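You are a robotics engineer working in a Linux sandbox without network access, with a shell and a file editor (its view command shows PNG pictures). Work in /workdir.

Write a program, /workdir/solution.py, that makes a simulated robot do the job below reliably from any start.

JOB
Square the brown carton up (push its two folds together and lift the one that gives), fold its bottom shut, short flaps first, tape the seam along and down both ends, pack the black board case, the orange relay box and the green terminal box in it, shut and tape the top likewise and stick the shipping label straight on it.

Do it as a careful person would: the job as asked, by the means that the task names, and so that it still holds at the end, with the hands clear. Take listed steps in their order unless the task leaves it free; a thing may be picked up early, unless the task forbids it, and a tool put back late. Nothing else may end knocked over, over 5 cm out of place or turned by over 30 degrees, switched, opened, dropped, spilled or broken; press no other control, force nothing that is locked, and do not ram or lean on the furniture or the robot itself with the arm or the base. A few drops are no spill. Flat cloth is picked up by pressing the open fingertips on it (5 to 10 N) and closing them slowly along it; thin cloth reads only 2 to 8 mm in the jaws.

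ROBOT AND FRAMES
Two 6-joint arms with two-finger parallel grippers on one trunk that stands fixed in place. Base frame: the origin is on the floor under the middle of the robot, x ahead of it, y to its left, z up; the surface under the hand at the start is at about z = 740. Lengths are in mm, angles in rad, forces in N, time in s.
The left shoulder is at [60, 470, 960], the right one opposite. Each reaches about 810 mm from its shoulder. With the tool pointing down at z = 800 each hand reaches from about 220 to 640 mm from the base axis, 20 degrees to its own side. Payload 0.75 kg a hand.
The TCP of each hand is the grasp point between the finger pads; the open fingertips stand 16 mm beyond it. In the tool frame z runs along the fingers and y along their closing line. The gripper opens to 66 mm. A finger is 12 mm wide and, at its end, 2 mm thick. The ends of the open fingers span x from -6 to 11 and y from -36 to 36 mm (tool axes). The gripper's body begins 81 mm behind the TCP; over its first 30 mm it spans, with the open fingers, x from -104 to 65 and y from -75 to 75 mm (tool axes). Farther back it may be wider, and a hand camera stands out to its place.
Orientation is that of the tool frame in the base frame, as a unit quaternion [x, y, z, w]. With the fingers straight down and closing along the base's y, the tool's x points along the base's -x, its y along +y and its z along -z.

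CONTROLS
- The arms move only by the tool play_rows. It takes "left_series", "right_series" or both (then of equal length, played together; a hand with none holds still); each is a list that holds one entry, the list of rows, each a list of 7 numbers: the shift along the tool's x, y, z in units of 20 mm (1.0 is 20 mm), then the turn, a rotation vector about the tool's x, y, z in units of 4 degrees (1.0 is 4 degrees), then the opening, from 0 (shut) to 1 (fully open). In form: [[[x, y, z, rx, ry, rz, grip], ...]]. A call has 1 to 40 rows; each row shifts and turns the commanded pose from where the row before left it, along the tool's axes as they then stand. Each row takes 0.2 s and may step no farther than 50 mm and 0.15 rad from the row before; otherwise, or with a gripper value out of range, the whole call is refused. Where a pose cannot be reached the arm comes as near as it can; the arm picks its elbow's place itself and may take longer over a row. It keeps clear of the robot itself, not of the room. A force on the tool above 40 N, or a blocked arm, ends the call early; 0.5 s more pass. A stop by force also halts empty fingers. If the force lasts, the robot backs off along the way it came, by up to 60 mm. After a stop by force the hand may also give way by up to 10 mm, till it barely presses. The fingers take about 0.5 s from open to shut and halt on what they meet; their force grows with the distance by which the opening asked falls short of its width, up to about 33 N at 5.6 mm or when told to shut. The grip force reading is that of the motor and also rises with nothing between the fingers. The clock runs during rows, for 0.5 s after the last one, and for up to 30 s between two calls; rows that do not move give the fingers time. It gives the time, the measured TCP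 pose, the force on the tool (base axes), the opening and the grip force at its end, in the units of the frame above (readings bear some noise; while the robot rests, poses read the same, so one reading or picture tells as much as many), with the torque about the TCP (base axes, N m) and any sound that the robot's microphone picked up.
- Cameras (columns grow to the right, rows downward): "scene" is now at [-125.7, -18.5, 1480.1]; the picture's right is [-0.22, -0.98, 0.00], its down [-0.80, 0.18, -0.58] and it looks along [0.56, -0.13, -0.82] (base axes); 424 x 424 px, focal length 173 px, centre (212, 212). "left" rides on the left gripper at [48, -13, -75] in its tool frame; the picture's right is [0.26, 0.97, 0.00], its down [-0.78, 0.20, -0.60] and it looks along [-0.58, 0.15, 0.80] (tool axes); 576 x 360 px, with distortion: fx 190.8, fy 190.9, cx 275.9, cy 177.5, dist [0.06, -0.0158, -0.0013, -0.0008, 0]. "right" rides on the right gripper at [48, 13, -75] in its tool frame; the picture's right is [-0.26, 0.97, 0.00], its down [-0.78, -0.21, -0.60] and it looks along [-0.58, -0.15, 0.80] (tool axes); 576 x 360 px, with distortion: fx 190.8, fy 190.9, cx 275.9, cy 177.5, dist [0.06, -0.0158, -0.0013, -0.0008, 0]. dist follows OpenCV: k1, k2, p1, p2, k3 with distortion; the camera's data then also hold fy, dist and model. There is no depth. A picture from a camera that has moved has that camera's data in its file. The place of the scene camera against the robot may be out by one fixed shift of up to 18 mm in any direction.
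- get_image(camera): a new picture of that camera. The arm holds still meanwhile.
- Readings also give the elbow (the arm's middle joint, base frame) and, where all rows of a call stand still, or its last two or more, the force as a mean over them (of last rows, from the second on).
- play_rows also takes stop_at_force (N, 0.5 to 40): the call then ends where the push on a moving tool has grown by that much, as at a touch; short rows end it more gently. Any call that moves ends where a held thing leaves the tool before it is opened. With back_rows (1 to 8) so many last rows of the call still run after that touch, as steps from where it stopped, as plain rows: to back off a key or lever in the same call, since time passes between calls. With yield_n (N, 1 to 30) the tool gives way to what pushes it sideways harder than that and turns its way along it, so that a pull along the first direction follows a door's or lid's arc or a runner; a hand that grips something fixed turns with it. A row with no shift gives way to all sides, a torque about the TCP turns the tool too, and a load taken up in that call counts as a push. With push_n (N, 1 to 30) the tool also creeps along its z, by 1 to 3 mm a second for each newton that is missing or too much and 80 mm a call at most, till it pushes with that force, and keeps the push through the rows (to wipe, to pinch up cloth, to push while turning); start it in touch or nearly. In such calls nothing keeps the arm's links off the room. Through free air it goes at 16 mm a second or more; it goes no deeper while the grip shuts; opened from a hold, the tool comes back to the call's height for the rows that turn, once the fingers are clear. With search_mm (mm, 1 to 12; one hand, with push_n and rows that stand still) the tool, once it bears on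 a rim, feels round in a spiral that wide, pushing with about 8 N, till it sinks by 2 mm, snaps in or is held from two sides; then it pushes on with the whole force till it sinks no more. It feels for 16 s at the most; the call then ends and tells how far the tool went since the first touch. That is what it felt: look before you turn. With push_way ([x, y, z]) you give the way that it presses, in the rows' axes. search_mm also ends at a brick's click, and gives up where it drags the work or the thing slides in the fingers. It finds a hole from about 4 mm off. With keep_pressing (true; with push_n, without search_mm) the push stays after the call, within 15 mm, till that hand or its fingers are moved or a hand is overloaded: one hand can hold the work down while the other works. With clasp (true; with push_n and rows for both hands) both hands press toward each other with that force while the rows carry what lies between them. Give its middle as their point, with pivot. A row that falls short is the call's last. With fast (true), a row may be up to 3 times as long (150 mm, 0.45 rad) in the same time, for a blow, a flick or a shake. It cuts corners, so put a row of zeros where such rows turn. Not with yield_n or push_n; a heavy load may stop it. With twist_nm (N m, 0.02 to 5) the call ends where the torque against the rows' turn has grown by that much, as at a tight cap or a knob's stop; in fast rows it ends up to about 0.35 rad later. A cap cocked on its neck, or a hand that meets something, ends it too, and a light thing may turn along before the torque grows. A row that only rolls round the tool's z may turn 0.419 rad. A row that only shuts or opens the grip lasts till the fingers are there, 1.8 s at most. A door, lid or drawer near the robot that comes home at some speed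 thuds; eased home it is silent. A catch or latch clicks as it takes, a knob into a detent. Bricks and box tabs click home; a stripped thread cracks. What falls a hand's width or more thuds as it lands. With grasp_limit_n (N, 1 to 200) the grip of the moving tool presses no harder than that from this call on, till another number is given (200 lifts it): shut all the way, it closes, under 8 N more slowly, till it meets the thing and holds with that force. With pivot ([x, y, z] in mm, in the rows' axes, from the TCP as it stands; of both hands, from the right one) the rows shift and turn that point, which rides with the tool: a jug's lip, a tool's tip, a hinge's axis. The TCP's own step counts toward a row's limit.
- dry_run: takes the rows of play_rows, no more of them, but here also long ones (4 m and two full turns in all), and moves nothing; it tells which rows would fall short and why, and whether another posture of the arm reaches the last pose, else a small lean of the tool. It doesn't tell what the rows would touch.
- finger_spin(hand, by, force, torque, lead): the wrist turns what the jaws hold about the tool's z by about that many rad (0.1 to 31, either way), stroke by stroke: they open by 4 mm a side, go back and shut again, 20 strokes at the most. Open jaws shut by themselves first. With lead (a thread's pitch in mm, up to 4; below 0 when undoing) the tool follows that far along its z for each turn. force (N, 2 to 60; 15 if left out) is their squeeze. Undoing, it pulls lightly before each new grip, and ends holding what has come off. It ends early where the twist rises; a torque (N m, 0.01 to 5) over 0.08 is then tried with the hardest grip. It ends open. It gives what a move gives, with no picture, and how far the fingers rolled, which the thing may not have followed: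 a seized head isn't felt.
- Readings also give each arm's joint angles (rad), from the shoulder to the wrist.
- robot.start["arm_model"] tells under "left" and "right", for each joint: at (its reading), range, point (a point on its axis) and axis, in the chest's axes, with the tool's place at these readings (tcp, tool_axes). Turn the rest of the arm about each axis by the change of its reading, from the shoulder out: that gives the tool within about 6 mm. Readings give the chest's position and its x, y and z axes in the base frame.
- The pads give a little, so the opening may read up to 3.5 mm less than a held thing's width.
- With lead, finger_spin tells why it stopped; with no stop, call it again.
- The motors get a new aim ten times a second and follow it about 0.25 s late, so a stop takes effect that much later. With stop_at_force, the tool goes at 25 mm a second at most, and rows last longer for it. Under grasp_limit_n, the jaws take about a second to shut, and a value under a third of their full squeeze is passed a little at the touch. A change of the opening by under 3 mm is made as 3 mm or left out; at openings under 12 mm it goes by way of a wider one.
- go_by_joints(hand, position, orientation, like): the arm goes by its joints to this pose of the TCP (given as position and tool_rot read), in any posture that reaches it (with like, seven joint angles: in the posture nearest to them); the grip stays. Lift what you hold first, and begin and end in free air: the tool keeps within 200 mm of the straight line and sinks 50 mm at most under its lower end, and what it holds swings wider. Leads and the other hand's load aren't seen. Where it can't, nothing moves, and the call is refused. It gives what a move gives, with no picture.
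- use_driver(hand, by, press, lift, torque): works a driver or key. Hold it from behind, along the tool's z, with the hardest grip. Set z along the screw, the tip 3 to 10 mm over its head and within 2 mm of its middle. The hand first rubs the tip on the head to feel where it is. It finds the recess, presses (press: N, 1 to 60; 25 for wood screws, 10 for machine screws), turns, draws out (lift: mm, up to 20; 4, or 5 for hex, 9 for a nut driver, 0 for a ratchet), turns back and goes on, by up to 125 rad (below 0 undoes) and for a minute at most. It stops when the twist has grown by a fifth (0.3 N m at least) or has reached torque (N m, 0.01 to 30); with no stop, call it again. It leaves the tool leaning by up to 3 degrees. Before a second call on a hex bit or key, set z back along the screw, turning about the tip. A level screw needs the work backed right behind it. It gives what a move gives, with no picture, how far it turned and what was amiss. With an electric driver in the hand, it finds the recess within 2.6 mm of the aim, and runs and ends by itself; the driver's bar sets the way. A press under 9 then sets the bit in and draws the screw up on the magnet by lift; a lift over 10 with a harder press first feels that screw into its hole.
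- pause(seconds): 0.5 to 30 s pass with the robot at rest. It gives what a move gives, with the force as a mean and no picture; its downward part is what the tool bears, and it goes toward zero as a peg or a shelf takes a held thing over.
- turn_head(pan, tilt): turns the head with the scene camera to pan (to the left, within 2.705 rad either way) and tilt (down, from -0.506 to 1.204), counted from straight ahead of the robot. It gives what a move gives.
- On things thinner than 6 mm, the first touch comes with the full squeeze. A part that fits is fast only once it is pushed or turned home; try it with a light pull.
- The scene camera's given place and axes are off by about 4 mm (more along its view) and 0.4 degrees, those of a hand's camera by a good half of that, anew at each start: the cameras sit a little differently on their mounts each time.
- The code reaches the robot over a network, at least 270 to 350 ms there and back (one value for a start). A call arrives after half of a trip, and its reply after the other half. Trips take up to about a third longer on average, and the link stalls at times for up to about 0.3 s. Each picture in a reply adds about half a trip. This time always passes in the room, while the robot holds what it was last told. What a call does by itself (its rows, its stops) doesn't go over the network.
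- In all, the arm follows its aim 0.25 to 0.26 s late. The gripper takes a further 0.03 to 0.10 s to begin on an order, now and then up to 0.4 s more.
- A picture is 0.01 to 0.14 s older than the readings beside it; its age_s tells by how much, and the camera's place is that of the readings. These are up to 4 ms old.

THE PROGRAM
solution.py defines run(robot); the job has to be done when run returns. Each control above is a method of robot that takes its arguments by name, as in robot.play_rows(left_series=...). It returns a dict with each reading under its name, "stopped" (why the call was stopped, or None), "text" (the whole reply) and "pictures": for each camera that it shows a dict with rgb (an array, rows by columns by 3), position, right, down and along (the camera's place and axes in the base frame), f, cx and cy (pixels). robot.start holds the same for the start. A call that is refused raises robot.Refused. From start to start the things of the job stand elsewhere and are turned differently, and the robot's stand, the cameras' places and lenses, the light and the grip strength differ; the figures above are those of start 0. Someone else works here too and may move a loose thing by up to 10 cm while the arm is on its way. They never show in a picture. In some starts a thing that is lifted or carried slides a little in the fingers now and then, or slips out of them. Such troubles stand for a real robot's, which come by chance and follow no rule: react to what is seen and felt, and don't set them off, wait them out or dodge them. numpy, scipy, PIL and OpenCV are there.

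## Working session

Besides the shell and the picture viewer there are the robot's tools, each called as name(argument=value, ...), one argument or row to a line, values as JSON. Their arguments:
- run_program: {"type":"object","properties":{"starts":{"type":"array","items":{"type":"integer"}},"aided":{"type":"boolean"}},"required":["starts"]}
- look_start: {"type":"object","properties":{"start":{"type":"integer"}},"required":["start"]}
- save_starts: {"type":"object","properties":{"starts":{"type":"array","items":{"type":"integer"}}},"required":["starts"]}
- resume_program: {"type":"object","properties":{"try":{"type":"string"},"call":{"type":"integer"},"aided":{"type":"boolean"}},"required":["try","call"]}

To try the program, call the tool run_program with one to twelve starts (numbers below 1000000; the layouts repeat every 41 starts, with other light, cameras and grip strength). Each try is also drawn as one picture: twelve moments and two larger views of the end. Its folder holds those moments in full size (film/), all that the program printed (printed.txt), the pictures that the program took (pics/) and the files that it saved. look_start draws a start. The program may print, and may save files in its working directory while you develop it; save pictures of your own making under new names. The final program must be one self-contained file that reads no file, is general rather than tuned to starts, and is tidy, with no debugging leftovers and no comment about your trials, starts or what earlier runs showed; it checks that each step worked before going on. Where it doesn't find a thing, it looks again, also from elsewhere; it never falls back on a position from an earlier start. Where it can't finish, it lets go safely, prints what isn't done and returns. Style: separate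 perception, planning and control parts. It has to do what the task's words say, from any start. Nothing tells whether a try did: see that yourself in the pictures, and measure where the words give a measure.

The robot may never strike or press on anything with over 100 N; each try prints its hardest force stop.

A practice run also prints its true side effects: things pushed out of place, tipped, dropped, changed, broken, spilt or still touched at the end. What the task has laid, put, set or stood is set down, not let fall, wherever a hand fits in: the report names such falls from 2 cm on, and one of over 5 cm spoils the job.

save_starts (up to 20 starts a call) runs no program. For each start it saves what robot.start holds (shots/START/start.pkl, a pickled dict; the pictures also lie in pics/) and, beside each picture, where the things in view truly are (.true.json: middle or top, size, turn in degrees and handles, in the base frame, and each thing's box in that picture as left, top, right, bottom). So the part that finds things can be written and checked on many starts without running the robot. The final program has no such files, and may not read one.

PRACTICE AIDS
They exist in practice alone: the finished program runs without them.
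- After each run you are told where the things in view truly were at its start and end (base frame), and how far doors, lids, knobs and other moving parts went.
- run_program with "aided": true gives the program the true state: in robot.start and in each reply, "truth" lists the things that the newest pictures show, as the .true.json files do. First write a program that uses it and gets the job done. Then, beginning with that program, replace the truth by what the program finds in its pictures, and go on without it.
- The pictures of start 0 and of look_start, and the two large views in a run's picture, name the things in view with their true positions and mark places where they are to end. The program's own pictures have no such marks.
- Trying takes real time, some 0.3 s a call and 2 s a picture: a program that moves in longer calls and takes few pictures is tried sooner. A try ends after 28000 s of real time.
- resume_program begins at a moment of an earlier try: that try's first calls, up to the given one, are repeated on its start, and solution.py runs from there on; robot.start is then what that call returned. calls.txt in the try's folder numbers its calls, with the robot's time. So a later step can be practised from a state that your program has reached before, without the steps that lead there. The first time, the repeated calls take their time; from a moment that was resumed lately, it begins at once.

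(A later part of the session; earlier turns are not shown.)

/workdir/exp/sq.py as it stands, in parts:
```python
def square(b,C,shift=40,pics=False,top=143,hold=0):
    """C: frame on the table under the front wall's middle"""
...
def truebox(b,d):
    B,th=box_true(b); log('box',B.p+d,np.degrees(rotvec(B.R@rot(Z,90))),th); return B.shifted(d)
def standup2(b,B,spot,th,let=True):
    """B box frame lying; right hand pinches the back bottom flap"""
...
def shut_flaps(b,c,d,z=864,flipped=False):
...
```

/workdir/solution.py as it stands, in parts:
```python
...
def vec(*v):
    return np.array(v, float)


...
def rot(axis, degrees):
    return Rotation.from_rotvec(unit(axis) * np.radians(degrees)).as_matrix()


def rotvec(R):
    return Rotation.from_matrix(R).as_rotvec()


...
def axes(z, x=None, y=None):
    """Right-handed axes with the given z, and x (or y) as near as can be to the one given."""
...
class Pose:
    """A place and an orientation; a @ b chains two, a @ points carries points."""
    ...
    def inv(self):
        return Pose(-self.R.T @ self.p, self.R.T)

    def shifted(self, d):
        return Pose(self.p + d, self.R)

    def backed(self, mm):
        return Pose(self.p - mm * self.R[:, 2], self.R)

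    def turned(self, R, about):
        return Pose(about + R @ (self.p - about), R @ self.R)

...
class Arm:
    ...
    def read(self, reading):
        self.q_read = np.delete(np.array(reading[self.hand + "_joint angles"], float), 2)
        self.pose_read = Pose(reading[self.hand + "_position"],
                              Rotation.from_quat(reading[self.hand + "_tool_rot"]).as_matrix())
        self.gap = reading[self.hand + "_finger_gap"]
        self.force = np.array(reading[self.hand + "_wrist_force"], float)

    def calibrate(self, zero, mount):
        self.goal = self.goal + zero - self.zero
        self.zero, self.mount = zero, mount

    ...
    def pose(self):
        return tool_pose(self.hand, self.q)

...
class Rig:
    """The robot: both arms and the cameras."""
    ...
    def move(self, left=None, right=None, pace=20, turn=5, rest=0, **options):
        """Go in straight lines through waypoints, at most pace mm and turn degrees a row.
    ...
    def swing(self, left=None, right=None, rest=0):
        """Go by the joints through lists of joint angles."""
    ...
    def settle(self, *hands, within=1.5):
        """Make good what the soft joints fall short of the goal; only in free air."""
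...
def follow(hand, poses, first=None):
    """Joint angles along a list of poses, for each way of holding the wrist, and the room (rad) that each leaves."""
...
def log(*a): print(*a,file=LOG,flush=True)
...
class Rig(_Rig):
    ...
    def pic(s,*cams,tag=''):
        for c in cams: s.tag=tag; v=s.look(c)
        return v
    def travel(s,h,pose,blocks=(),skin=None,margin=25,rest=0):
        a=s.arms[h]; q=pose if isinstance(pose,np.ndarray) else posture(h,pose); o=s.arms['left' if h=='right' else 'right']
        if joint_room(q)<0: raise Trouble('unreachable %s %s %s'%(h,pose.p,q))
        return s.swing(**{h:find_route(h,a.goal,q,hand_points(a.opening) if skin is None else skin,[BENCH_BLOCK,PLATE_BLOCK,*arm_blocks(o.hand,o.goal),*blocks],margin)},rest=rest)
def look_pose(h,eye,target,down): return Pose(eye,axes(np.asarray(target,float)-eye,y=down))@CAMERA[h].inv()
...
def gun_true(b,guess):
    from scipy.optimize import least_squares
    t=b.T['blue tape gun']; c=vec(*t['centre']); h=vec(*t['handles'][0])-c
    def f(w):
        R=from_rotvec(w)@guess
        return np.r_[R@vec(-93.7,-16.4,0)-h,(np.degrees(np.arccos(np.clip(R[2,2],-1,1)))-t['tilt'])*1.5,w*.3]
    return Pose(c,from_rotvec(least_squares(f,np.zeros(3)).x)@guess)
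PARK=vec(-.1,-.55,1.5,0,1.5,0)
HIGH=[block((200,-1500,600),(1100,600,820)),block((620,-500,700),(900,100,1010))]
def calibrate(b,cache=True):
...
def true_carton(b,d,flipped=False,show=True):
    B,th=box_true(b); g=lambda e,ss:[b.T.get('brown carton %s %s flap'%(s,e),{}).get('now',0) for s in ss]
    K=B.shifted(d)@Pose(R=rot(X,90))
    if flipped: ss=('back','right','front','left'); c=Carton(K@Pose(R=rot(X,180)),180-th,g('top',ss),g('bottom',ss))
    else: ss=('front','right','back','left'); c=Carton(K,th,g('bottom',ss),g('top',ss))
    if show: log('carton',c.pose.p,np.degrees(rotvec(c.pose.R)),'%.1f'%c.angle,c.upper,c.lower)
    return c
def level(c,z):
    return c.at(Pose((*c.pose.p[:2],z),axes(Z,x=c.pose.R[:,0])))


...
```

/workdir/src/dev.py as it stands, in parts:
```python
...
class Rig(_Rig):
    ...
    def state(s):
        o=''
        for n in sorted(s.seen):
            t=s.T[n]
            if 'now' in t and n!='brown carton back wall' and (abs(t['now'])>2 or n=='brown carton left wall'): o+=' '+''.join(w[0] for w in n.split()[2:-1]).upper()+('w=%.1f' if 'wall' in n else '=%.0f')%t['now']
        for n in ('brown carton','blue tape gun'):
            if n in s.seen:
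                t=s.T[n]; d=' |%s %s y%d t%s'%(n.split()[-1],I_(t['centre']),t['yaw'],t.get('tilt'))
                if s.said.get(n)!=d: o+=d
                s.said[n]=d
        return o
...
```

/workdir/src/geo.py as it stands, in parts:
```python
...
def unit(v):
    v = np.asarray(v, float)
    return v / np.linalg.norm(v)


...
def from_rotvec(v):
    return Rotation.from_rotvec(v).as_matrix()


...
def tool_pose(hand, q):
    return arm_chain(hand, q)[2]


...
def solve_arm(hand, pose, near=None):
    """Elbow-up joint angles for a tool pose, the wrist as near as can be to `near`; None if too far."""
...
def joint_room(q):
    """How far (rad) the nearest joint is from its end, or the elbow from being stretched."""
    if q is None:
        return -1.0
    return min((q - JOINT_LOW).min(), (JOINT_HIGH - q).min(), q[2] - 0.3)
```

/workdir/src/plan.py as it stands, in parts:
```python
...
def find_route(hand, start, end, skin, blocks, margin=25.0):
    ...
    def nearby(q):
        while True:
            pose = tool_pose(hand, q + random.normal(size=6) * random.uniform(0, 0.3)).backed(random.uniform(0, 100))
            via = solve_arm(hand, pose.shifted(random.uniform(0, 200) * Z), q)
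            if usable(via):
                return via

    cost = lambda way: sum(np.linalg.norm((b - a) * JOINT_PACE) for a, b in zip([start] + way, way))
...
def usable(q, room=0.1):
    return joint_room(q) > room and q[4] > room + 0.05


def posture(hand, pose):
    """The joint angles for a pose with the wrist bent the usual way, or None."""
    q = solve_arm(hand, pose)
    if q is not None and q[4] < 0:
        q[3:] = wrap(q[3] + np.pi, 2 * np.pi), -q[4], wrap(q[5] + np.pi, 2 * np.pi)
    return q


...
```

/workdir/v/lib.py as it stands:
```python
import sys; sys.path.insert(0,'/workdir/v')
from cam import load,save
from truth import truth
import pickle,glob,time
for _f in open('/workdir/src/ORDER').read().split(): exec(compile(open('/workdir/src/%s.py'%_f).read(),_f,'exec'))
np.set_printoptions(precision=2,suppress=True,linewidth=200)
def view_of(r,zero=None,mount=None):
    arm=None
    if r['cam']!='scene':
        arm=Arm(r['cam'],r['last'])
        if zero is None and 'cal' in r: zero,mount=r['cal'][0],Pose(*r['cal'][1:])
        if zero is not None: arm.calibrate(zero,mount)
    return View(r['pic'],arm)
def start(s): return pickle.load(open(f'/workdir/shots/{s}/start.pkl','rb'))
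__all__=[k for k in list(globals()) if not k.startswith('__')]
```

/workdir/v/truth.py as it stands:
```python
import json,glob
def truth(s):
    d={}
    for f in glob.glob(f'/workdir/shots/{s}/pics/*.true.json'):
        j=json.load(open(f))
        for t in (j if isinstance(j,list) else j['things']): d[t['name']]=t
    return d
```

```bash
cd /workdir && ./lg 0 012 | cut -c1-220; python3 - <<'E'
import sys; sys.path.insert(0,'v')
from truth import truth
T=truth(17); print(T['blue tape gun']); print([ (k,v['centre']) for k,v in T.items() if 'carton' not in k])
E
```

```text
20:53:23
runs/012_start7
#1 R(331 -438 949) e(1 2 -1)1 F(4 0 3)  LW=2.0 |carton [399, -81, 742] y-76 t0 |gun [416, -430, 769] y6 t0 
#2 pic right   LW=2.0
#3 L(321 -31 764) e(5 -3 12)1 F(-4 9 14)  LW=2.0 |carton [402, -86, 742] y-75 t0 
#5 R(373 -450 759) e(1 4 2)1 F(-1 -1 5) g36.1  LW=2.0 |carton [402, -87, 742] y-75 t0 
#6 R(373 -450 759) e(1 4 2)1 F(-2 -1 7) g21.8  LW=2.0 |carton [403, -87, 742] y-75 t0 |gun [416, -428, 769] y5 t0 
25.5
#7 pic right   LW=2.0
#8 R(370 -450 765) e(-2 4 -7)1 F(7 -1 -11) g21.8  LW=2.0 |gun [414, -427, 773] y6 t2 
#9 R(369 -449 779) e(-3 4 -8)1 F(5 -0 -10) g21.6  LW=2.0 |gun [413, -426, 783] y6 t7 
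#10 R(366 -450 798) e(-7 4 -9)2 F(1 0 -11) g21.6  LW=2.0 |gun [410, -426, 796] y6 t13 
in hand [-46.8  19.    0.8] [ 3.4 11.3 -0.8]
#11 R(371 -448 864) e(-1 5 -3)3 F(-6 3 1) g21.6  LW=2.0 |carton [403, -88, 742] y-75 t0 |gun [414, -428, 877] y31 t85 
#12 pic scene   LW=2.0 |gun [414, -428, 878] y31 t85
#13 R(391 -189 975) e(-3 -0 -12)3 F(-0 -0 -11) g21.6  LW=2.0 |gun [427, -162, 947] y52 t103 
#14 pic scene   LW=2.0
#15 pic left   LW=2.0 |gun [427, -162, 947] y51 t103
#16 pic right   LW=2.0 |gun [427, -162, 948] y51 t103
in hand [-48.2  13.4  14.7] [ 7.1 23.8  0.1]
#17 R(396 -192 939) e(-0 0 -9)3 F(9 2 -12) g21.6  LW=2.0 |gun [438, -188, 911] y17 t90 
   roller [ 492.7 -171.3  772.7] T [0.13, 0.31, 0.23]
#18 R(396 -192 934) e(-0 1 1)2 F(0 -1 1) g21.6  LW=2.0 |gun [439, -188, 907] y17 t90 
   roller [ 496.7 -170.6  770.1] T [-0.29, 0.3, -0.05]
#19 R(396 -191 926) e(0 1 3)1 F(0 -0 3) g21.6  LW=2.0 |gun [439, -187, 901] y17 t90 
   roller [ 499.8 -168.1  765.6] T [-0.32, 0.07, -0.06]
#20 R(397 -191 923) e(0 1 6)1 F(-1 -2 4) g21.6  LW=2.0 |gun [440, -186, 899] y17 t90 
   roller [ 504.9 -165.2  765.8] T [-0.23, -0.16, -0.06]
#21 pic left   LW=2.0
#22 R(379 -196 915) e(1 2 -2)1 F(8 3 -6) g21.6  LW=2.0 |gun [423, -191, 894] y17 t90 
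   roller [ 496.4 -167.8  765.7] T [-0.22, -0.35, -0.02]
#23 R(349 -205 916) e(1 2 -1)1 F(7 2 -7) g21.6  LW=2.0 |gun [393, -200, 895] y18 t90 
   roller [ 465.8 -177.6  766.2] T [-0.26, -0.32, -0.01]
#24 R(311 -216 916) e(1 2 -1)1 F(6 2 -8) g21.6  LW=2.0 |gun [355, -211, 895] y18 t90 
   roller [ 427.7 -187.7  766.4] T [-0.28, -0.22, 0.02]
#25 R(273 -228 916) e(1 2 -1)1 F(6 2 -8) g21.6  LW=2.0 |gun [317, -223, 895] y18 t91 
   roller [ 388.9 -198.7  766.1] T [-0.26, -0.21, 0.02]
#26 pic left   LW=2.0
#27 pic scene   LW=2.0
#28 R(262 -232 936) e(-0 1 -2)2 F(6 2 -14) g21.6  LW=2.0 |gun [305, -228, 909] y18 t92 
   roller [ 363.8 -206.4  773.1] T [0.25, 0.24, 0.03]
#29 R(258 -233 959) e(-4 0 -5)3 F(1 1 -15) g21.6  LW=2.0 |gun [301, -229, 931] y18 t92 
   roller [ 358.9 -207.4  794.8] T [0.25, 0.28, 0.03]
#30 pic left   LW=2.0
#31 R(324 -216 982) e(-3 -3 -3)1 F(-7 -1 -4) g21.6  LW=2.0 |gun [356, -218, 938] y16 t91 
   roller [ 358.6 -214.7  788.5] T [0.0, 0.1, -0.17]
#32 pic left   LW=2.0
#33 R(390 -196 981) e(-2 -3 -3)1 F(-9 -2 -3) g21.6  LW=2.0 |gun [407, -202, 928] y4 t90 
   roller [ 359.8 -213.1  786.5] T [-0.03, -0.03, -0.31]
#34 pic left   LW=2.0 |gun [407, -202, 928] y6 t90
#35 R(451 -178 956) e(-2 -2 -4)0 F(-10 -2 -2) g21.6  LW=2.0 |gun [452, -188, 901] y-163 t89 
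   roller [ 363.6 -212.6  782.8] T [0.04, -0.1, -0.25]
#36 pic left   LW=2.0
#37 R(414 -188 968) e(-0 -1 -12)2 F(12 4 -9) g21.6  LW=2.0 |gun [414, -198, 913] y-163 t89 
   roller [ 321.2 -219.3  797.6] T [0.17, 0.11, 0.07]
#38 pic left   LW=2.0
#39 pic scene   LW=2.0
{'name': 'blue tape gun', 'centre': [449.0, -533.0, 769.0], 'size': [307.0, 125.0, 58.0], 'yaw': 5.0, 'tilt': 0, 'foot_top_z': [740.0, 798.0], 'handles': [[357.0, -558.0, 769.0]]}
[('black board case', [479.0, 236.0, 753.0]), ('orange relay box', [367.0, 69.0, 757.0]), ('green terminal box', [341.0, 196.0, 755.0]), ('shipping label', [535.0, 110.0, 815.0]), ('label feeder', [561.0, 110.0, 777.0]), ('blue tape gun', [449.0, -533.0, 769.0])]
```

```bash
cd /workdir && cat > exp/gun.py <<'E'
ROLLER=vec(141,-50,3); GRIP=Pose((-55,-17,-9),axes(-Z,x=X)); GW=5.5*Z
def gun_at(p,u,P):
    a=np.radians(P); x=-(np.cos(a)*u+np.sin(a)*Z); y=-(np.sin(a)*u-np.cos(a)*Z); R=np.column_stack([x,y,np.cross(x,y)])
    return Pose(p-R@ROLLER,R)
def inhand(b,d,H=GRIP,c=None):
    G=gun_true(b,(b.right.pose@H.inv()).R).shifted(d); h=G.inv()@b.right.pose
    log('   grip',h.p,np.degrees(rotvec(h.R@GRIP.R.T)),*(('roller',(c.pose.inv()@(G@ROLLER))-48*Z) if c else ()))
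    return h
def tilted(G,a,up=0):
    return (G.turned(rot(G.R@rot(Z,15)@X,a),G@vec(141,-62,-29))@GRIP).shifted(up*Z)
def take_gun(b,G,d,blocks):
    P=G@GRIP
    b.move(right=44); b.travel('right',P.backed(70),blocks); b.settle('right'); b.pic('right')
    b.move(right=P.backed(8),pace=10); b.settle('right'); b.move(right=P,pace=5); b.move(right=0,rest=3); inhand(b,d)
    b.move(right=[(tilted(G,a),3*Z) for a in (15,30,45,60,75)],turn=4); inhand(b,d)
    b.move(right=(tilted(G,75,60),GW),pace=10); inhand(b,d); b.pic('right')
E
cat > exp/e22.py <<'E'
exec(open('/workdir/exp/sq.py').read())
exec(open('/workdir/exp/gun.py').read())
def run(robot):
    b=Rig(robot); p=calibrate(b); b.swing(left=[PARK],right=[PARK])
    d=np.r_[p[:2]-b.T['brown carton']['centre'][:2],0]; s17=p[0]>400
    square(b,Pose((*p[:2],740),rot(Z,p[2])),pics=True,top=143 if s17 else 135,hold=0 if s17 else 3)
    B=truebox(b,d); standup2(b,B,(385,-118,-81),85,False)
    c=level(true_carton(b,d),864); c=c.at(c.pose.shifted(c.pose.R[:,0]*9))
    c=shut_flaps(b,c,d)
    t=b.T['blue tape gun']; G=Pose(t['centre'],rot(Z,t['yaw'])).shifted(d)
    blocks=c.blocks()+HIGH
    for eye,at in (((100,-50,150),(135,-40,10)),((200,-10,110),(135,-40,10))):
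        try: b.move(right=66); b.travel('right',look_pose('right',G@vec(*eye),G@vec(*at),-X if eye[0]<150 else -Z),blocks,rest=1); b.pic('right',tag='head')
        except Trouble as e: log(e)
    take_gun(b,G,d,blocks)
    u=-c.pose.R[:,0]; T=c.pose@(49.6*Z)
    W=lambda s,z,P,H=GRIP:gun_at(T+s*u+z*Z,u,P)@H
    way=[gun_at(G@vec(100,0,90),rot(Z,140)@X,40)@GRIP,W(-200,-20,90),W(-150,-55,100)]
    log(follow('right',[b.right.target]+way,b.right.goal)[0])
    b.move(right=way); b.settle('right'); b.pic('scene'); H=inhand(b,d,GRIP,c); b.pic('left')
    b.move(right=W(-128,-55,100,H),pace=5); inhand(b,d,H,c)
    b.move(right=(W(-125,-55,100,H),GW+3*u),pace=5,rest=2); inhand(b,d,H,c); b.pic('left','scene')
    b.move(right=W(-125,-25,100,H),pace=5); inhand(b,d,H,c)
    b.move(right=W(-125,0,100,H),pace=5); inhand(b,d,H,c); b.pic('scene')
    b.move(right=[(W(-121,8,100,H),GW+2*u-3*Z),(W(-113,12,98,H),GW-8*Z),W(-90,12,92,H)],pace=5); inhand(b,d,H,c); b.pic('left')
    b.move(right=W(-50,12,82,H),pace=6); inhand(b,d,H,c); b.pic('left')
    b.move(right=W(-10,12,75,H),pace=6); inhand(b,d,H,c); b.pic('left','scene')
E
./mk exp/e22.py 031_start17 79; cat > v/dry.py <<'E'
# dry.py : run solution.py offline, on the recorded prefix, then with an ideal fake robot
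import sys,os,re
os.chdir('/tmp'); src=open('/workdir/solution.py').read(); g={}
exec(compile(src,'solution.py','exec'),g)
np=g['np']; m=re.search(r"Replay\(robot,'(.*)',(\d+)\)",src)
class Fake:
    Refused=RuntimeError
    def __getattr__(s,name):
        def f(**kw):
            b=g['_b']; r={k:v for k,v in b.last.items() if k!='pictures'}; r['stopped']=None; r['text']=''
            for h,a in b.arms.items():
                q=a.goal-a.zero; P=g['tool_pose'](h,q); r[h+'_joint angles']=np.insert(q,2,0); r[h+'_position']=P.p; r[h+'_tool_rot']=g['Rotation'].from_matrix(P.R).as_quat()
            if name=='get_image': r['pictures']=R.start['pictures']
            return r
        return f
init=g['Rig'].__init__
def hook(s,r): g['_b']=s; init(s,r)
g['Rig'].__init__=hook
if 'inhand' in src or 1: g['DRY']=True
R=g['Replay'](Fake(),m.group(1),int(m.group(2)))
try: g['_run'](R)
finally:
    L=open('/tmp/log.txt').read().split('\n'); i=[k for k,l in enumerate(L) if l.startswith('#%s '%m.group(2))]
    print('\n'.join(l[:110] for l in L[i[0] if i else 0:] if not l.startswith('#') or len(sys.argv)>1)); print(L[-2][:100])
E
sed -i "s/^def inhand(b,d,H=GRIP,c=None):/def inhand(b,d,H=GRIP,c=None):\n    if globals().get('DRY'): return H/" exp/gun.py; python3 v/dry.py
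```

```text
20:54:15
carton [ 392.5 -127.4  864. ] [ -0.    0.  -80.3] 87.5 [90.3 90.  90.3 90. ] [-1.2 -0.   2.1  0. ]
unreachable right [ 598.9 -551.2  808.9] None

#91 R(425 -636 836) e(0 0 0)0 F(2 1 -6)  BB=90 BT=2 FB=90 LB=90 Lw=87.5 RB=90 Rw=87.5  Traceback (most recent call last):
  File "/workdir/v/dry.py", line 21, in <module>
    try: g['_run'](R)
         ~~~~~~~~~^^^
  File "solution.py", line 905, in run
    take_gun(b,G,d,blocks)
    ~~~~~~~~^^^^^^^^^^^^^^
  File "<string>", line 17, in take_gun
  File "solution.py", line 355, in move
    raise Trouble("the %s arm cannot reach %s" % (hand, pose.p.round()))
Trouble: the right arm cannot reach [ 425. -636.  896.]
```

```bash
cd /workdir && cat > v/t12.py <<'E'
from lib import *
exec(open('/workdir/exp/gun.py').read())
for s in (17,19,32,1,5):
    t=truth(s)['blue tape gun']; G=Pose(t['centre'],rot(Z,t['yaw'])); print(s,t['centre'],t['yaw'])
    for sg,Q in ((1,vec(141,-62,-29)),(-1,vec(33,65,-29))):
        q=posture('right',G@GRIP); o=''
        for a in range(0,91,5):
            P=G.turned(rot(G.R@X,sg*a),G@Q)@GRIP; q=solve_arm('right',P,q)
            if a%30==0: o+=str(np.degrees(q).round().astype(int))
        print('  ',sg,o)
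u=rot(Z,100)@X
for P in (0,50,100,140,180): print(P,np.degrees(solve_arm('right',gun_at(vec(400,-280,900),u,P)@GRIP,vec(0,0,0,0,-1,0))).round(),np.degrees(posture('right',gun_at(vec(400,-280,900),u,P)@GRIP)).round())
E
cd v; python3 t12.py
```

```text
17 [449.0, -533.0, 769.0] 5.0
   1 [-14  24 122   0  34 161][-30  32 109  28  61 127][-40  48  90  38  92 118][-44  69  69  49 120 120]
   -1 [-14  24 122   0  34 161][  6  20 126 -46  44 217][ 25  31 121 -59  72 242][ 35  51 108 -62 100 252]
19 [476.0, -628.0, 769.0] 13.0AttributeError: 'NoneType' object has no attribute 'degrees'

The above exception was the direct cause of the following exception:

Traceback (most recent call last):
  File "/workdir/v/t12.py", line 9, in <module>
    if a%30==0: o+=str(np.degrees(q).round().astype(int))
                       ~~~~~~~~~~^^^
TypeError: loop of ufunc does not support argument 0 of type NoneType which has no callable degrees method
```

```bash
cd /workdir && python3 - <<'E'
import re
s=open('exp/gun.py').read()
s=s.replace("rot(G.R@rot(Z,15)@X,a)","rot(G.R@X,a)").replace("(15,30,45,60,75)","(15,30,45,62)").replace("tilted(G,75,60)","tilted(G,62,25)")
open('exp/gun.py','w').write(s)
s=open('exp/e22.py').read()
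s=s.replace("((200,-10,110),(135,-40,10))","((60,50,120),(135,-40,10))").replace("gun_at(G@vec(100,0,90),rot(Z,140)@X,40)","gun_at(vec(540,-600,840),rot(Z,140)@X,25)")
open('exp/e22.py','w').write(s)
E
./mk exp/e22.py 031_start17 79; python3 v/dry.py
```

```text
20:55:10
carton [ 392.5 -127.4  864. ] [ -0.    0.  -80.3] 87.5 [90.3 90.  90.3 90. ] [-1.2 -0.   2.1  0. ]
-0.5079587645671122

-0.5079587645671122Traceback (most recent call last):
  File "/workdir/v/dry.py", line 21, in <module>
    try: g['_run'](R)
         ~~~~~~~~~^^^
  File "solution.py", line 910, in run
    b.move(right=way); b.settle('right'); b.pic('scene'); H=inhand(b,d,GRIP,c); b.pic('left')
    ~~~~~~^^^^^^^^^^^
  File "solution.py", line 355, in move
    raise Trouble("the %s arm cannot reach %s" % (hand, pose.p.round()))
Trouble: the right arm cannot reach [ 444. -355. 1090.]
```

```bash
cd /workdir && cat > v/t12.py <<'E'
from lib import *
exec(open('/workdir/exp/gun.py').read())
D=lambda q:'---' if q is None else str(np.degrees(q).round().astype(int))
for az in (100,120,135,150,170):
  for top in (915,843):
    u=rot(Z,az)@X; C=vec(392,-127,top); o=''
    way=[(-200,-20,60),(-125,-55,100),(-125,12,100),(0,12,75),(125,12,45),(125,-55,45)]
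    for s,z,P in way: o+=D(posture('right',gun_at(C+s*u+z*Z,u,P)@GRIP))
    print(az,top,o)
E
cd v; python3 t12.py
```

```text
100 915 [  47   -9  137 -129   51  112][  34   -9  146 -149   51  169][  34  -19  139 -138   37  154][  66    5  110 -106   60  105][ 79  47  50 -92  69  52][ 79  50  56 -96  70  62]
100 843 [  47    4  142 -138   63  127][  34    7  149 -154   68  180][  34   -8  146 -149   52  170][  66   13  116 -112   64  119][ 79  51  56 -96  70  63][ 79  57  57 -99  71  71]
120 915 [  30   -5  132 -180   38  150][  17    1  134  162   46 -158][  17   -8  128  156   32 -150][  59   -3  120 -130   39  122][  84   26   87 -106   57   72][  84   32   91 -112   60   84]
120 843 [  30    7  137 -180   54  150][  17   14  137  166   61 -163][  17    2  134  163   47 -158][  59    5  127 -140   49  137][  84   32   91 -112   61   84][  84   40   92 -116   64   93]
135 915 [ 22   2 124 144  42 178][  13   11  120  136   50 -138][  13    4  114  127   42 -125][  50   -6  124 -169   28  155][  86   12  108 -121   49   87][  86   20  112 -128   56   99]
135 843 [ 22  12 128 151  54 168][  13   22  122  142   60 -149][  13   12  120  136   51 -139][  50    2  131 -172   43  159][  86   20  112 -128   56  100][  86   30  113 -133   63  109]
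150 915 [  18   11  111  121   51 -164][  12   22  103  117   57 -123][  12   15   98  110   52 -110][  41   -6  124  143   33 -163][  84   -1  126 -142   42  104][  84    9  130 -149   53  115]
150 843 [  18   20  115  128   58 -176][  12   30  105  123   62 -134][  12   22  103  117   57 -124][  41    2  130  153   46 -175][  84   10  130 -149   54  116][  84   22  131 -153   66  123]
170 915 [  18   24   91  103   65 -148][  14   37   76  100   68 -105][ 14  32  70  96  66 -94][  30   -1  118  111   55 -138][ 73 -18 143 167  36 145][ 73  -5 149 171  54 140]
170 843 [  18   31   95  107   68 -159][  14   44   79  104   70 -115][  14   37   76  100   68 -106][  30    7  124  119   61 -154][ 73  -4 149 171  56 140][ 73  13 151 172  74 137]
```

```bash
cd /workdir && python3 - <<'E'
s=open('exp/gun.py').read()
a=s.index('def take_gun')
s=s[:a]+'''def take_gun(b,G,d,blocks):
    P=G@GRIP; P=P.turned(rot(G.R@X,6),P.p)
    q=solve_arm('right',P.backed(70),vec(0,0,0,-3,-.7,0)); log(np.degrees(q),np.degrees(solve_arm('right',P,q)))
    b.move(right=44); b.travel('right',q,blocks); log(np.degrees(b.right.q)); b.settle('right'); b.pic('right')
    b.move(right=P.backed(8),pace=10); b.settle('right'); b.move(right=P,pace=5); b.move(right=0,rest=3); inhand(b,d)
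    b.move(right=[(tilted(G,a),3*Z) for a in (15,30,45,60)],turn=4); inhand(b,d); log(np.degrees(b.right.goal))
    P=tilted(G,60,20); b.move(right=(P.turned(rot(Z,-10),P.p),GW),pace=10); inhand(b,d); b.pic('right')
'''
open('exp/gun.py','w').write(s)
E
./mk exp/e22.py 031_start17 79; python3 v/dry.py
```

```text
20:56:20
Still running in the background as job /tmp/bash_jobs.1000/373a90fa7d4b (pid 5125).
```

```bash
cd /workdir && kill -- -$(cat /tmp/bash_jobs.1000/373a90fa7d4b/pid); python3 - <<'E'
s=open('src/plan.py').read()
s=s.replace('''        while True:
            pose = tool_pose(hand, q + random.normal(size=6) * random.uniform(0, 0.3)).backed(random.uniform(0, 100))
            via = solve_arm(hand, pose.shifted(random.uniform(0, 200) * Z), q)
            if usable(via):
                return via
''','''        for _ in range(30):
            pose = tool_pose(hand, q + random.normal(size=6) * random.uniform(0, 0.3)).backed(random.uniform(0, 100))
            via = solve_arm(hand, pose.shifted(random.uniform(0, 200) * Z), q)
            if joint_room(via) > 0.1:
                return via
        return q
''')
open('src/plan.py','w').write(s)
E
./mk exp/e22.py 031_start17 79; timeout 100 python3 v/dry.py
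```

```text
21:06:09
carton [ 392.5 -127.4  864. ] [ -0.    0.  -80.3] 87.5 [90.3 90.  90.3 90. ] [-1.2 -0.   2.1  0. ]
[ -18.1   15.1  118.2 -172.7  -49.3  -28. ] [ -17.    25.2  120.3 -170.7  -37.1  -29.5]
[ -18.1   15.1  118.2 -172.7  -49.3  -28. ]
[ -39.8   48.1   91.1 -142.1  -91.1  -62.4]
0.2712234106798037

#113 pic scene 
```

resume_program(
  try="031_start17",
  call=79,
  aided=true,
)

```text
start 17: the program ran to its end; ended at 267 s after 38 calls; force stops 0; side effects: sp carton back bottom is still touched; sp carton front bottom is still touched; sp gun is still touched; picture: runs/032_start17/film.png
truly, at the start (base frame, mm): brown carton middle [425.0, -135.0, 742.0], turned -90.0 degrees; black board case middle [479.0, 236.0, 753.0], turned 173.0 degrees; brown carton inside top [383.0, -135.0, 818.0], turned -90.0 degrees; orange relay box middle [367.0, 69.0, 757.0], turned 174.0 degrees; green terminal box middle [341.0, 196.0, 755.0], turned 75.0 degrees; shipping label middle [535.0, 110.0, 815.0], turned -90.0 degrees; brown carton back bottom flap middle [339.0, -285.0, 751.0], turned to 0.0 degrees (shut 90.0, open 0.0); brown carton front bottom flap middle [339.0, -135.0, 742.0], turned to 0.0 degrees (shut 90.0, open 0.0); brown carton back wall middle [425.0, -285.0, 751.0], turned to 178.0 degrees (shut 90.0, open 0.0); brown carton left bottom flap middle [343.0, -100.0, 748.0], turned to 0.0 degrees (shut 90.0, open 0.0); brown carton left wall middle [425.0, -100.0, 748.0], turned to 2.0 degrees (shut 90.0, open 0.0); brown carton back top flap middle [511.0, -285.0, 751.0], turned to 0.0 degrees (shut 90.0, open 0.0); brown carton front top flap middle [511.0, -135.0, 742.0], turned to 0.0 degrees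 (shut 90.0, open 0.0); brown carton left top flap middle [507.0, -100.0, 748.0], turned to 0.0 degrees (shut 90.0, open 0.0); label feeder middle [561.0, 110.0, 777.0], turned -90.0 degrees; blue tape gun middle [449.0, -533.0, 769.0], turned 5.0 degrees
truly, at the end (base frame, mm): brown carton middle [329.0, -137.0, 864.0], turned -79.0 degrees; black board case middle [479.0, 236.0, 753.0], turned 173.0 degrees; brown carton inside top [405.0, -123.0, 906.0], turned -79.0 degrees; orange relay box middle [367.0, 69.0, 757.0], turned 174.0 degrees; green terminal box middle [341.0, 196.0, 755.0], turned 75.0 degrees; shipping label middle [535.0, 110.0, 815.0], turned -90.0 degrees; brown carton left bottom flap middle [390.0, -53.0, 908.0], turned to 90.0 degrees (shut 90.0, open 0.0); brown carton front bottom flap middle [367.0, -130.0, 911.0], turned to 90.3 degrees (shut 90.0, open 0.0); brown carton back bottom flap middle [444.0, -121.0, 911.0], turned to 90.3 degrees (shut 90.0, open 0.0); brown carton left wall middle [385.0, -16.0, 863.0], turned to 87.7 degrees (shut 90.0, open 0.0); blue tape gun middle [421.0, -156.0, 1066.0], turned -38.0 degrees; brown carton back wall middle [481.0, -114.0, 863.0], turned to 92.3 degrees (shut 90.0, open 0.0); brown carton left top flap middle [385.0, -16.0, 781.0], turned to 0.0 degrees (shut 90.0, open 0.0); brown carton front top flap middle [325.0, -138.0, 777.0], turned to -6.4 degrees (shut 90.0, open 0.0); label feeder middle [561.0, 110.0, 777.0], turned -90.0 degrees; carton leaflet middle [774.0, -210.0, 873.0], turned -90.0 degrees
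truly, parts that move: brown carton back bottom flap turns from 90 (shut) to 0 (open) degrees: 0 at the start, -1.6 to 90.3 on the way, 90.3 at the end; brown carton front bottom flap turns from 90 (shut) to 0 (open) degrees: 0 at the start, -3.1 to 90.3 on the way, 90.3 at the end; brown carton back wall turns from 90 (shut) to 0 (open) degrees: 178 at the start, 92.3 to 178 on the way, 92.3 at the end; brown carton left bottom flap turns from 90 (shut) to 0 (open) degrees: 0 at the start, 0 to 98.2 on the way, 90 at the end; brown carton left wall turns from 90 (shut) to 0 (open) degrees: 2 at the start, 2 to 87.7 on the way, 87.7 at the end; brown carton back top flap turns from 90 (shut) to 0 (open) degrees: 0 at the start, -0.9 to 3.7 on the way, 3.7 at the end; brown carton front top flap turns from 90 (shut) to 0 (open) degrees: 0 at the start, -6.4 to 1.7 on the way, -6.4 at the end; brown carton left top flap turns from 90 (shut) to 0 (open) degrees: 0 at the start, 0 to 0 on the way, 0 at the end
```

```bash
cd /workdir && ./lg 80 | sed 's/BB=90//; s/FB=90//; s/LB=90//; s/RB=90//; s/Rw=[0-9.]*//' | cut -c1-150; python3 v/show.py last 3 0.9 10:
```

```text
21:11:11
runs/032_start17
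#80 R(372 -229 1000) e(1 -0 0)0 F(1 1 -5)   BT=2   Lw=87.5   
#81 R(575 -563 829) e(-2 -1 -4)1 F(-2 1 4)    FT=-2  Lw=87.6   |carton (319 -140 864) y-80 t90 
#82 R(575 -563 829) e(-2 -1 -4)1 F(-1 1 4)    FT=-2  Lw=87.6   
#83 pic right head
#84 R(575 -564 829) e(-2 -1 -5)1 F(-0 1 4)   BT=3  FT=-2  Lw=87.6  
#85 R(422 -532 859) e(-131 -12 29)154 F(8 -2 -6)   BT=3  FT=-2  Lw=87.6  |carton (320 -140 864) y-80 t90 
#86 R(557 -523 837) e(3 -4 7)2 F(-2 -1 12) g63.6   BT=3  FT=-2  Lw=87.6  |gun (449 -529 772) y6 t9 
#87 pic right head
[ -18.1   15.1  118.2 -172.7  -49.3  -28. ] [ -17.    25.2  120.3 -170.7  -37.1  -29.5]
#88 R(556 -521 834) e(3 -1 4)1 F(3 0 9) g43.9   BT=3  FT=-2  Lw=87.6  |gun (449 -530 771) y6 t7 
#89 R(394 -558 828) e(-1 1 -1)1 F(0 -0 -6) g43.9   BT=4  FT=-3  Lw=87.6  |gun (447 -533 769) y6 t0 
[ -18.    15.5  118.  -172.8  -49.8  -27.8]
#90 R(394 -560 829) e(-1 -1 -1)0 F(9 -3 -4) g43.9   BT=4  FT=-3  Lw=87.6  
#91 R(395 -560 830) e(0 -1 1)0 F(-0 -2 -5) g43.9   BT=4  FT=-3  Lw=87.6  
#92 pic right 
#93 R(394 -552 769) e(0 1 1)0 F(1 -1 5) g43.9   BT=4  FT=-3  Lw=87.6  
#94 R(395 -550 761) e(0 1 1)0 F(1 -0 4) g43.9   BT=4  FT=-3  Lw=87.6  
#95 R(394 -550 760) e(-0 2 0)0 F(-3 1 4) g21.8   BT=4  FT=-3  Lw=87.6  |gun (447 -531 769) y5 t0 
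   grip [-53.2 -17.4  -8.9] [ 6.1 -0.3 -0.2]
#96 R(397 -591 788) e(-1 1 -0)1 F(-6 5 2) g21.8   BT=4  FT=-3  Lw=87.6  |gun (451 -583 807) y6 t54 
   grip [-52.9 -18.7  -8. ] [ 5.6 -2.2 -0.6]
[ -39.8   48.1   91.1 -142.1  -91.1  -62.4]
#97 R(397 -591 808) e(-1 1 -1)2 F(7 -6 -12) g21.8   BT=4  FT=-3  Lw=87.6  |carton (321 -140 864) y-80 t90 |gun (452 -592 824) y-3 t55 
   grip [-52.6 -18.1  -8.5] [ 5.4 -4.1  0.2]
#98 pic right 
0.2712234106798037
#99 R(440 -339 1049) e(-1 -1 3)1 F(0 -2 2) g21.8    FT=-3  Lw=87.6   |gun (439 -349 990) y76 t95 
#100 R(441 -338 1044) e(-0 1 -2)0 F(-6 -4 -2) g21.8    FT=-3  Lw=87.6   |gun (440 -349 985) y77 t95 
#101 R(442 -338 1046) e(1 1 0)0 F(0 2 -10) g21.8    FT=-3  Lw=87.6   |gun (441 -349 987) y75 t95 
#102 pic scene 
   grip [-57.1 -13.5 -11.2] [21.4 -1.6 -1.1] roller [156.7  -7.2 -57.8]
#103 pic left 
#104 R(440 -321 1048) e(0 -1 1)0 F(-5 -6 -2) g21.8    FT=-3  Lw=87.6   |gun (432 -330 989) y82 t90 
   grip [-57.7 -14.4 -10.6] [21.3 -1.3 -1.1] roller [129.7   0.6 -53.3]
#105 R(439 -314 1049) e(-1 4 2)1 F(-4 -8 -3) g21.8    FT=-3  Lw=87.6   |gun (431 -325 990) y78 t91 
   grip [-56.8 -18.4  -8.3] [-1.  -6.3 -0.4] roller [133.3  29.4 -54.3]
#106 pic left 
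#107 pic scene 
#108 R(439 -313 1076) e(-0 4 -1)2 F(2 1 -11) g21.8    FT=-3  Lw=87.7   |gun (431 -324 1017) y77 t91 
   grip [-57.  -20.5  -5. ] [-20.5  -9.2   0.7] roller [144.6  50.  -27.2]
#109 R(439 -312 1102) e(-1 5 -0)2 F(3 2 -10) g21.8    FT=-3  Lw=87.7   |gun (431 -324 1043) y76 t91 
   grip [-57.1 -17.8  -9. ] [ 2.1 -6.1 -0.9] roller [132.4  25.5  -2.1]
#110 pic scene 
#111 R(433 -263 1118) e(4 -6 -4)3 F(-3 -9 -0) g21.8    FT=-3  Lw=87.7   |gun (434 -284 1060) y-18 t103 
   grip [-57.9 -16.6  -9.2] [ -0.9 -15.9  -1.5] roller [126.9  58.7   8.9]
#112 pic left 
#113 R(417 -183 1118) e(1 -1 -8)1 F(-2 -3 -3) g21.8    FT=-3  Lw=87.7   |gun (430 -214 1063) y-29 t117 
   grip [-60.2 -16.3  -9.1] [ -5.3 -26.5  -1.4] roller [86.3 92.1 19.2]
#114 pic left 
#115 R(407 -120 1116) e(1 -1 -10)1 F(-2 -10 -3) g21.8    FT=-6  Lw=87.7   |carton (329 -137 864) y-79 t90 |gun (422 -156 1065) y-37 t120 
   grip [-59.8 -16.   -8.1] [ -5.8 -26.8  -0.8] roller [42.2 95.6 22.6]
#116 pic left 
#117 pic scene 
last 23
```

View /workdir/v/a.png

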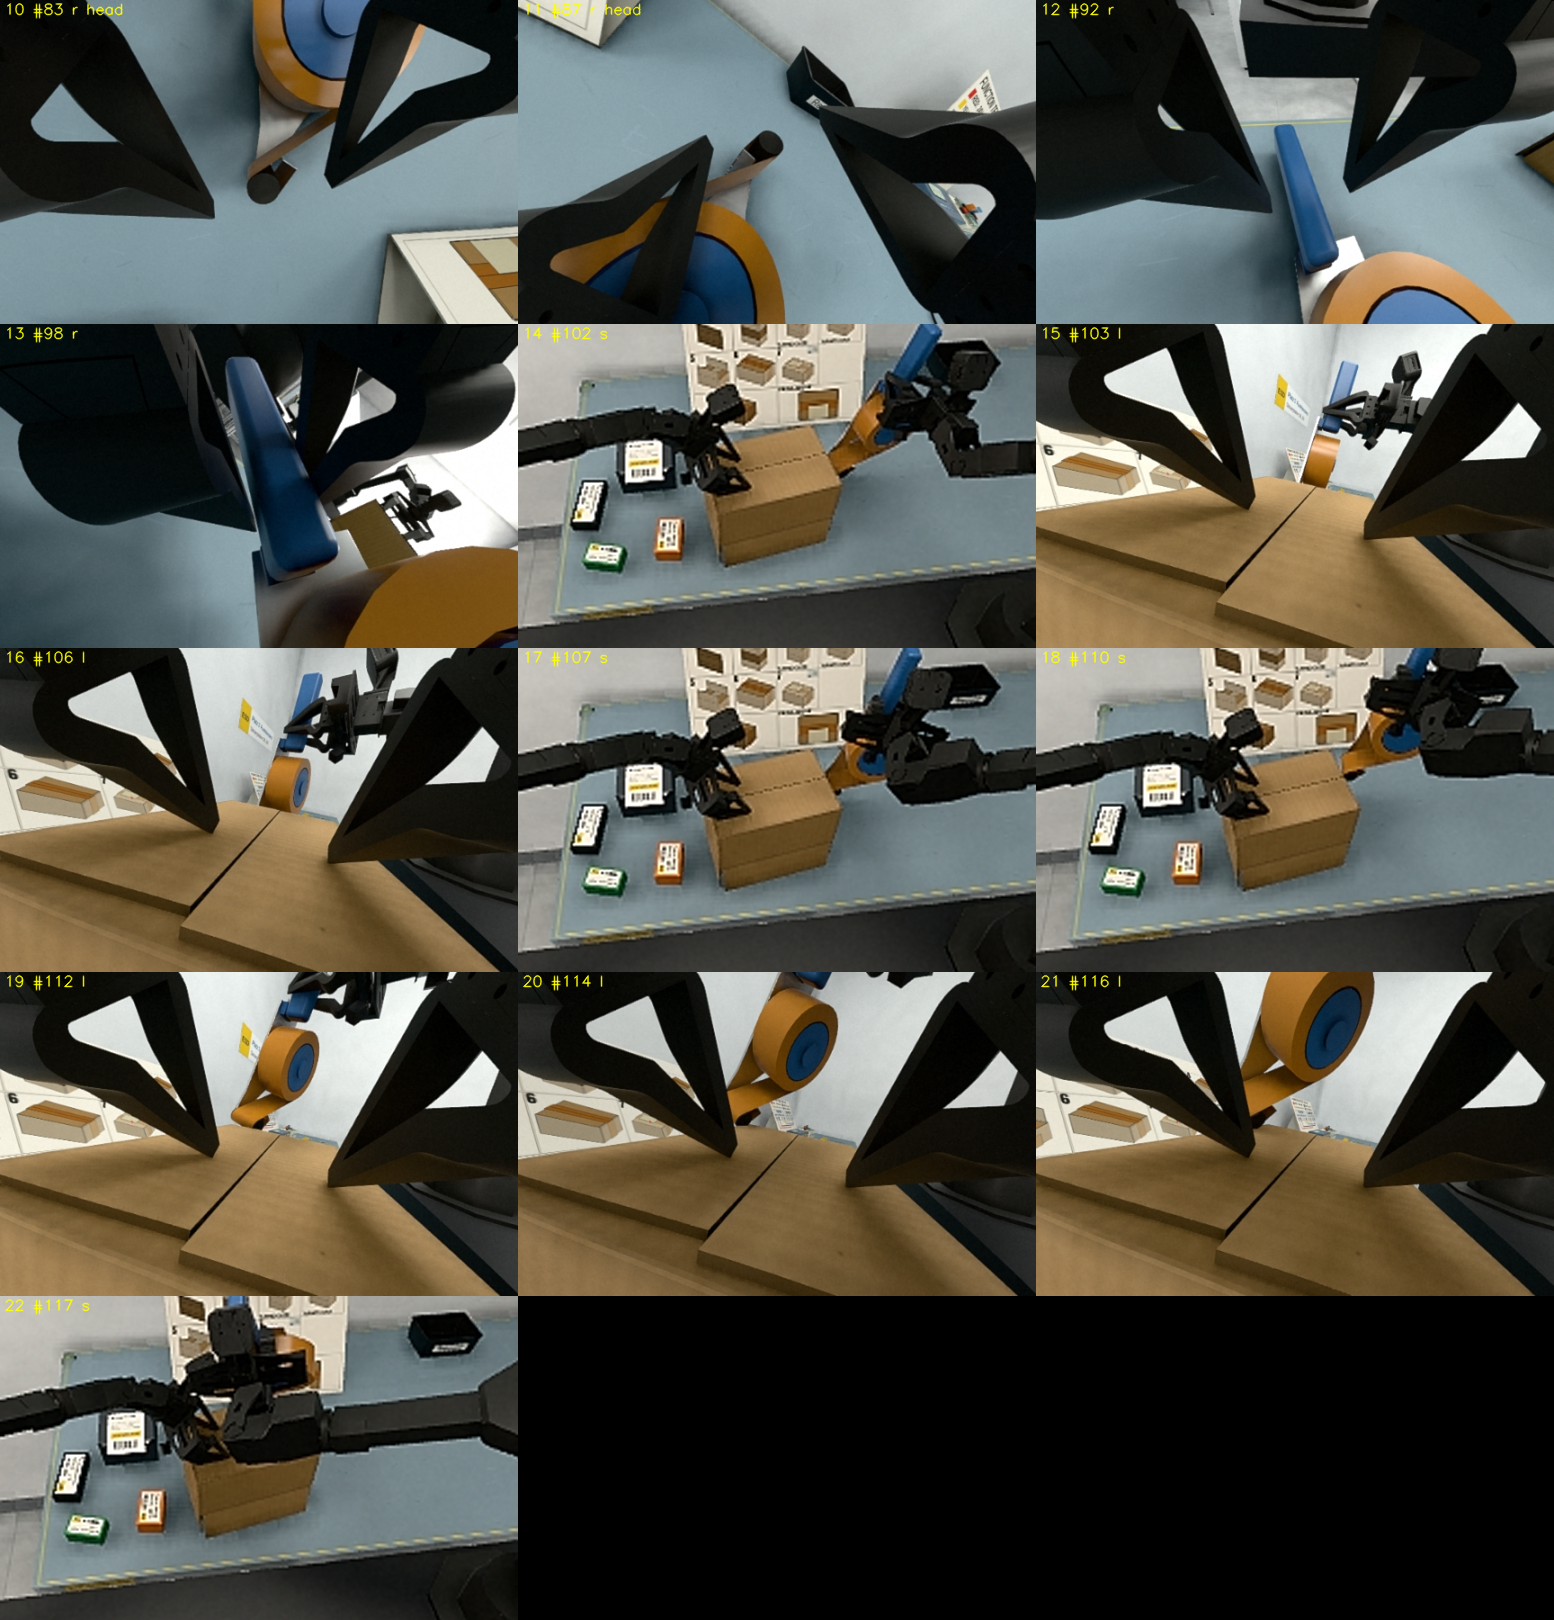

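```bash
cd /workdir && python3 - <<'E'
s=open('exp/gun.py').read()
a=s.index('def inhand'); e=s.index('def tilted')
s=s[:a]+'''HELD=GRIP.turned(rot(X,5.5),GRIP.p)
def inhand(b,d,H=GRIP,c=None):
    if globals().get('DRY'): return HELD
    t=b.T['blue tape gun']; G0=b.right.pose@HELD.inv(); h=G0.R.T@(vec(*t['handles'][0])-t['centre']); h0=vec(-93.7,-16.4,0)
    w=np.cross(unit(h0),unit(h)); G=Pose(t['centre']+d,G0.R@from_rotvec(w)); h=G.inv()@b.right.pose
    log('   grip',h.p,np.degrees(w)[1:],*(('roller',(c.pose.inv()@(G@ROLLER))-48*Z) if c else ()))
    return h
'''+s[e:]
open('exp/gun.py','w').write(s)
s=open('exp/e22.py').read()
s=s.replace("H=GRIP:gun_at","H=HELD:gun_at").replace(",25)@GRIP",",25)@HELD")
open('exp/e22.py','w').write(s)
E
cat > lg <<'E'
#!/bin/bash
# lg [from-call] [run]
cd /workdir; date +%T; if [ -n "$2" ]; then d=$(ls -d runs/$2* | tail -1); else d=$(ls -d runs/* | sort -t/ -k2 -n | tail -1); fi; echo $d
awk -v n=${1:-0} '/^#[0-9]+/{split($1,a,"#"); if(a[2]+0>=n) on=1} on||n==0' $d/log.txt | sed 's/ Rw=[0-9.]*//; s/  */ /g' | cut -c1-170; tail -5 $d/printed.txt
E
python3 - <<'E'
s=open('/workdir/src/dev.py').read()
s=s.replace("""            if 'now' in t and n!='brown carton back wall' and (abs(t['now'])>2 or n=='brown carton left wall'): o+=""","""            if 'now' in t and n not in('brown carton back wall','brown carton right wall') and abs(t['now']-s.said.get(n,0))>(.7 if 'wall' in n else 1.5): s.said[n]=t['now']; o+=""")
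s=s.replace("""                if s.said.get(n)!=d: o+=d
                s.said[n]=d""","""                v=np.r_[t['centre'],t['yaw'],t.get('tilt',0)]
                if np.abs(v-s.said.get(n,0)).max()>1.5 and not (n=='blue tape gun' and 20<s.right.gap<24): o+=d; s.said[n]=v""")
open('/workdir/src/dev.py','w').write(s)
E
./mk exp/e22.py 032_start17 98; timeout 100 python3 v/dry.py | tail -3
```

```text
21:11:45
0.2252823474749488

#115 pic scene 
```

resume_program(
  try="032_start17",
  call=98,
  aided=true,
)

```text
start 17: the program ran to its end; ended at 267 s after 18 calls; force stops 0; side effects: sp carton back bottom is still touched; sp carton front bottom is still touched; sp gun is still touched; picture: runs/033_start17/film.png
truly, at the start (base frame, mm): brown carton middle [425.0, -135.0, 742.0], turned -90.0 degrees; black board case middle [479.0, 236.0, 753.0], turned 173.0 degrees; brown carton inside top [383.0, -135.0, 818.0], turned -90.0 degrees; orange relay box middle [367.0, 69.0, 757.0], turned 174.0 degrees; green terminal box middle [341.0, 196.0, 755.0], turned 75.0 degrees; shipping label middle [535.0, 110.0, 815.0], turned -90.0 degrees; brown carton back bottom flap middle [339.0, -285.0, 751.0], turned to 0.0 degrees (shut 90.0, open 0.0); brown carton front bottom flap middle [339.0, -135.0, 742.0], turned to 0.0 degrees (shut 90.0, open 0.0); brown carton back wall middle [425.0, -285.0, 751.0], turned to 178.0 degrees (shut 90.0, open 0.0); brown carton left bottom flap middle [343.0, -100.0, 748.0], turned to 0.0 degrees (shut 90.0, open 0.0); brown carton left wall middle [425.0, -100.0, 748.0], turned to 2.0 degrees (shut 90.0, open 0.0); brown carton back top flap middle [511.0, -285.0, 751.0], turned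 to 0.0 degrees (shut 90.0, open 0.0); brown carton front top flap middle [511.0, -135.0, 742.0], turned to 0.0 degrees (shut 90.0, open 0.0); brown carton left top flap middle [507.0, -100.0, 748.0], turned to 0.0 degrees (shut 90.0, open 0.0); label feeder middle [561.0, 110.0, 777.0], turned -90.0 degrees; blue tape gun middle [449.0, -533.0, 769.0], turned 5.0 degrees
truly, at the end (base frame, mm): brown carton middle [321.0, -140.0, 864.0], turned -80.0 degrees; black board case middle [479.0, 236.0, 753.0], turned 173.0 degrees; brown carton inside top [397.0, -127.0, 906.0], turned -80.0 degrees; orange relay box middle [367.0, 69.0, 757.0], turned 174.0 degrees; green terminal box middle [341.0, 196.0, 755.0], turned 75.0 degrees; shipping label middle [535.0, 110.0, 815.0], turned -90.0 degrees; brown carton left bottom flap middle [383.0, -58.0, 908.0], turned to 90.0 degrees (shut 90.0, open 0.0); brown carton front bottom flap middle [359.0, -134.0, 912.0], turned to 90.3 degrees (shut 90.0, open 0.0); brown carton back bottom flap middle [436.0, -127.0, 912.0], turned to 90.3 degrees (shut 90.0, open 0.0); blue tape gun middle [404.0, -161.0, 1075.0], turned -83.0 degrees; brown carton left wall middle [379.0, -20.0, 864.0], turned to 87.7 degrees (shut 90.0, open 0.0); brown carton back wall middle [473.0, -120.0, 864.0], turned to 92.3 degrees (shut 90.0, open 0.0); brown carton left top flap middle [379.0, -20.0, 781.0], turned to 0.0 degrees (shut 90.0, open 0.0); brown carton front top flap middle [319.0, -141.0, 778.0], turned to -2.9 degrees (shut 90.0, open 0.0); label feeder middle [561.0, 110.0, 777.0], turned -90.0 degrees; carton leaflet middle [774.0, -210.0, 873.0], turned -90.0 degrees
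truly, parts that move: brown carton back bottom flap turns from 90 (shut) to 0 (open) degrees: 0 at the start, 0 to 90.3 on the way, 90.3 at the end; brown carton front bottom flap turns from 90 (shut) to 0 (open) degrees: 0 at the start, 0 to 90.3 on the way, 90.3 at the end; brown carton back wall turns from 90 (shut) to 0 (open) degrees: 178 at the start, 92.3 to 178 on the way, 92.3 at the end; brown carton left bottom flap turns from 90 (shut) to 0 (open) degrees: 0 at the start, 0 to 90 on the way, 90 at the end; brown carton left wall turns from 90 (shut) to 0 (open) degrees: 2 at the start, 2 to 87.7 on the way, 87.7 at the end; brown carton back top flap turns from 90 (shut) to 0 (open) degrees: 0 at the start, 0 to 0 on the way, 0 at the end; brown carton front top flap turns from 90 (shut) to 0 (open) degrees: 0 at the start, -2.9 to 0 on the way, -2.9 at the end; brown carton left top flap turns from 90 (shut) to 0 (open) degrees: 0 at the start, 0 to 0 on the way, 0 at the end
```

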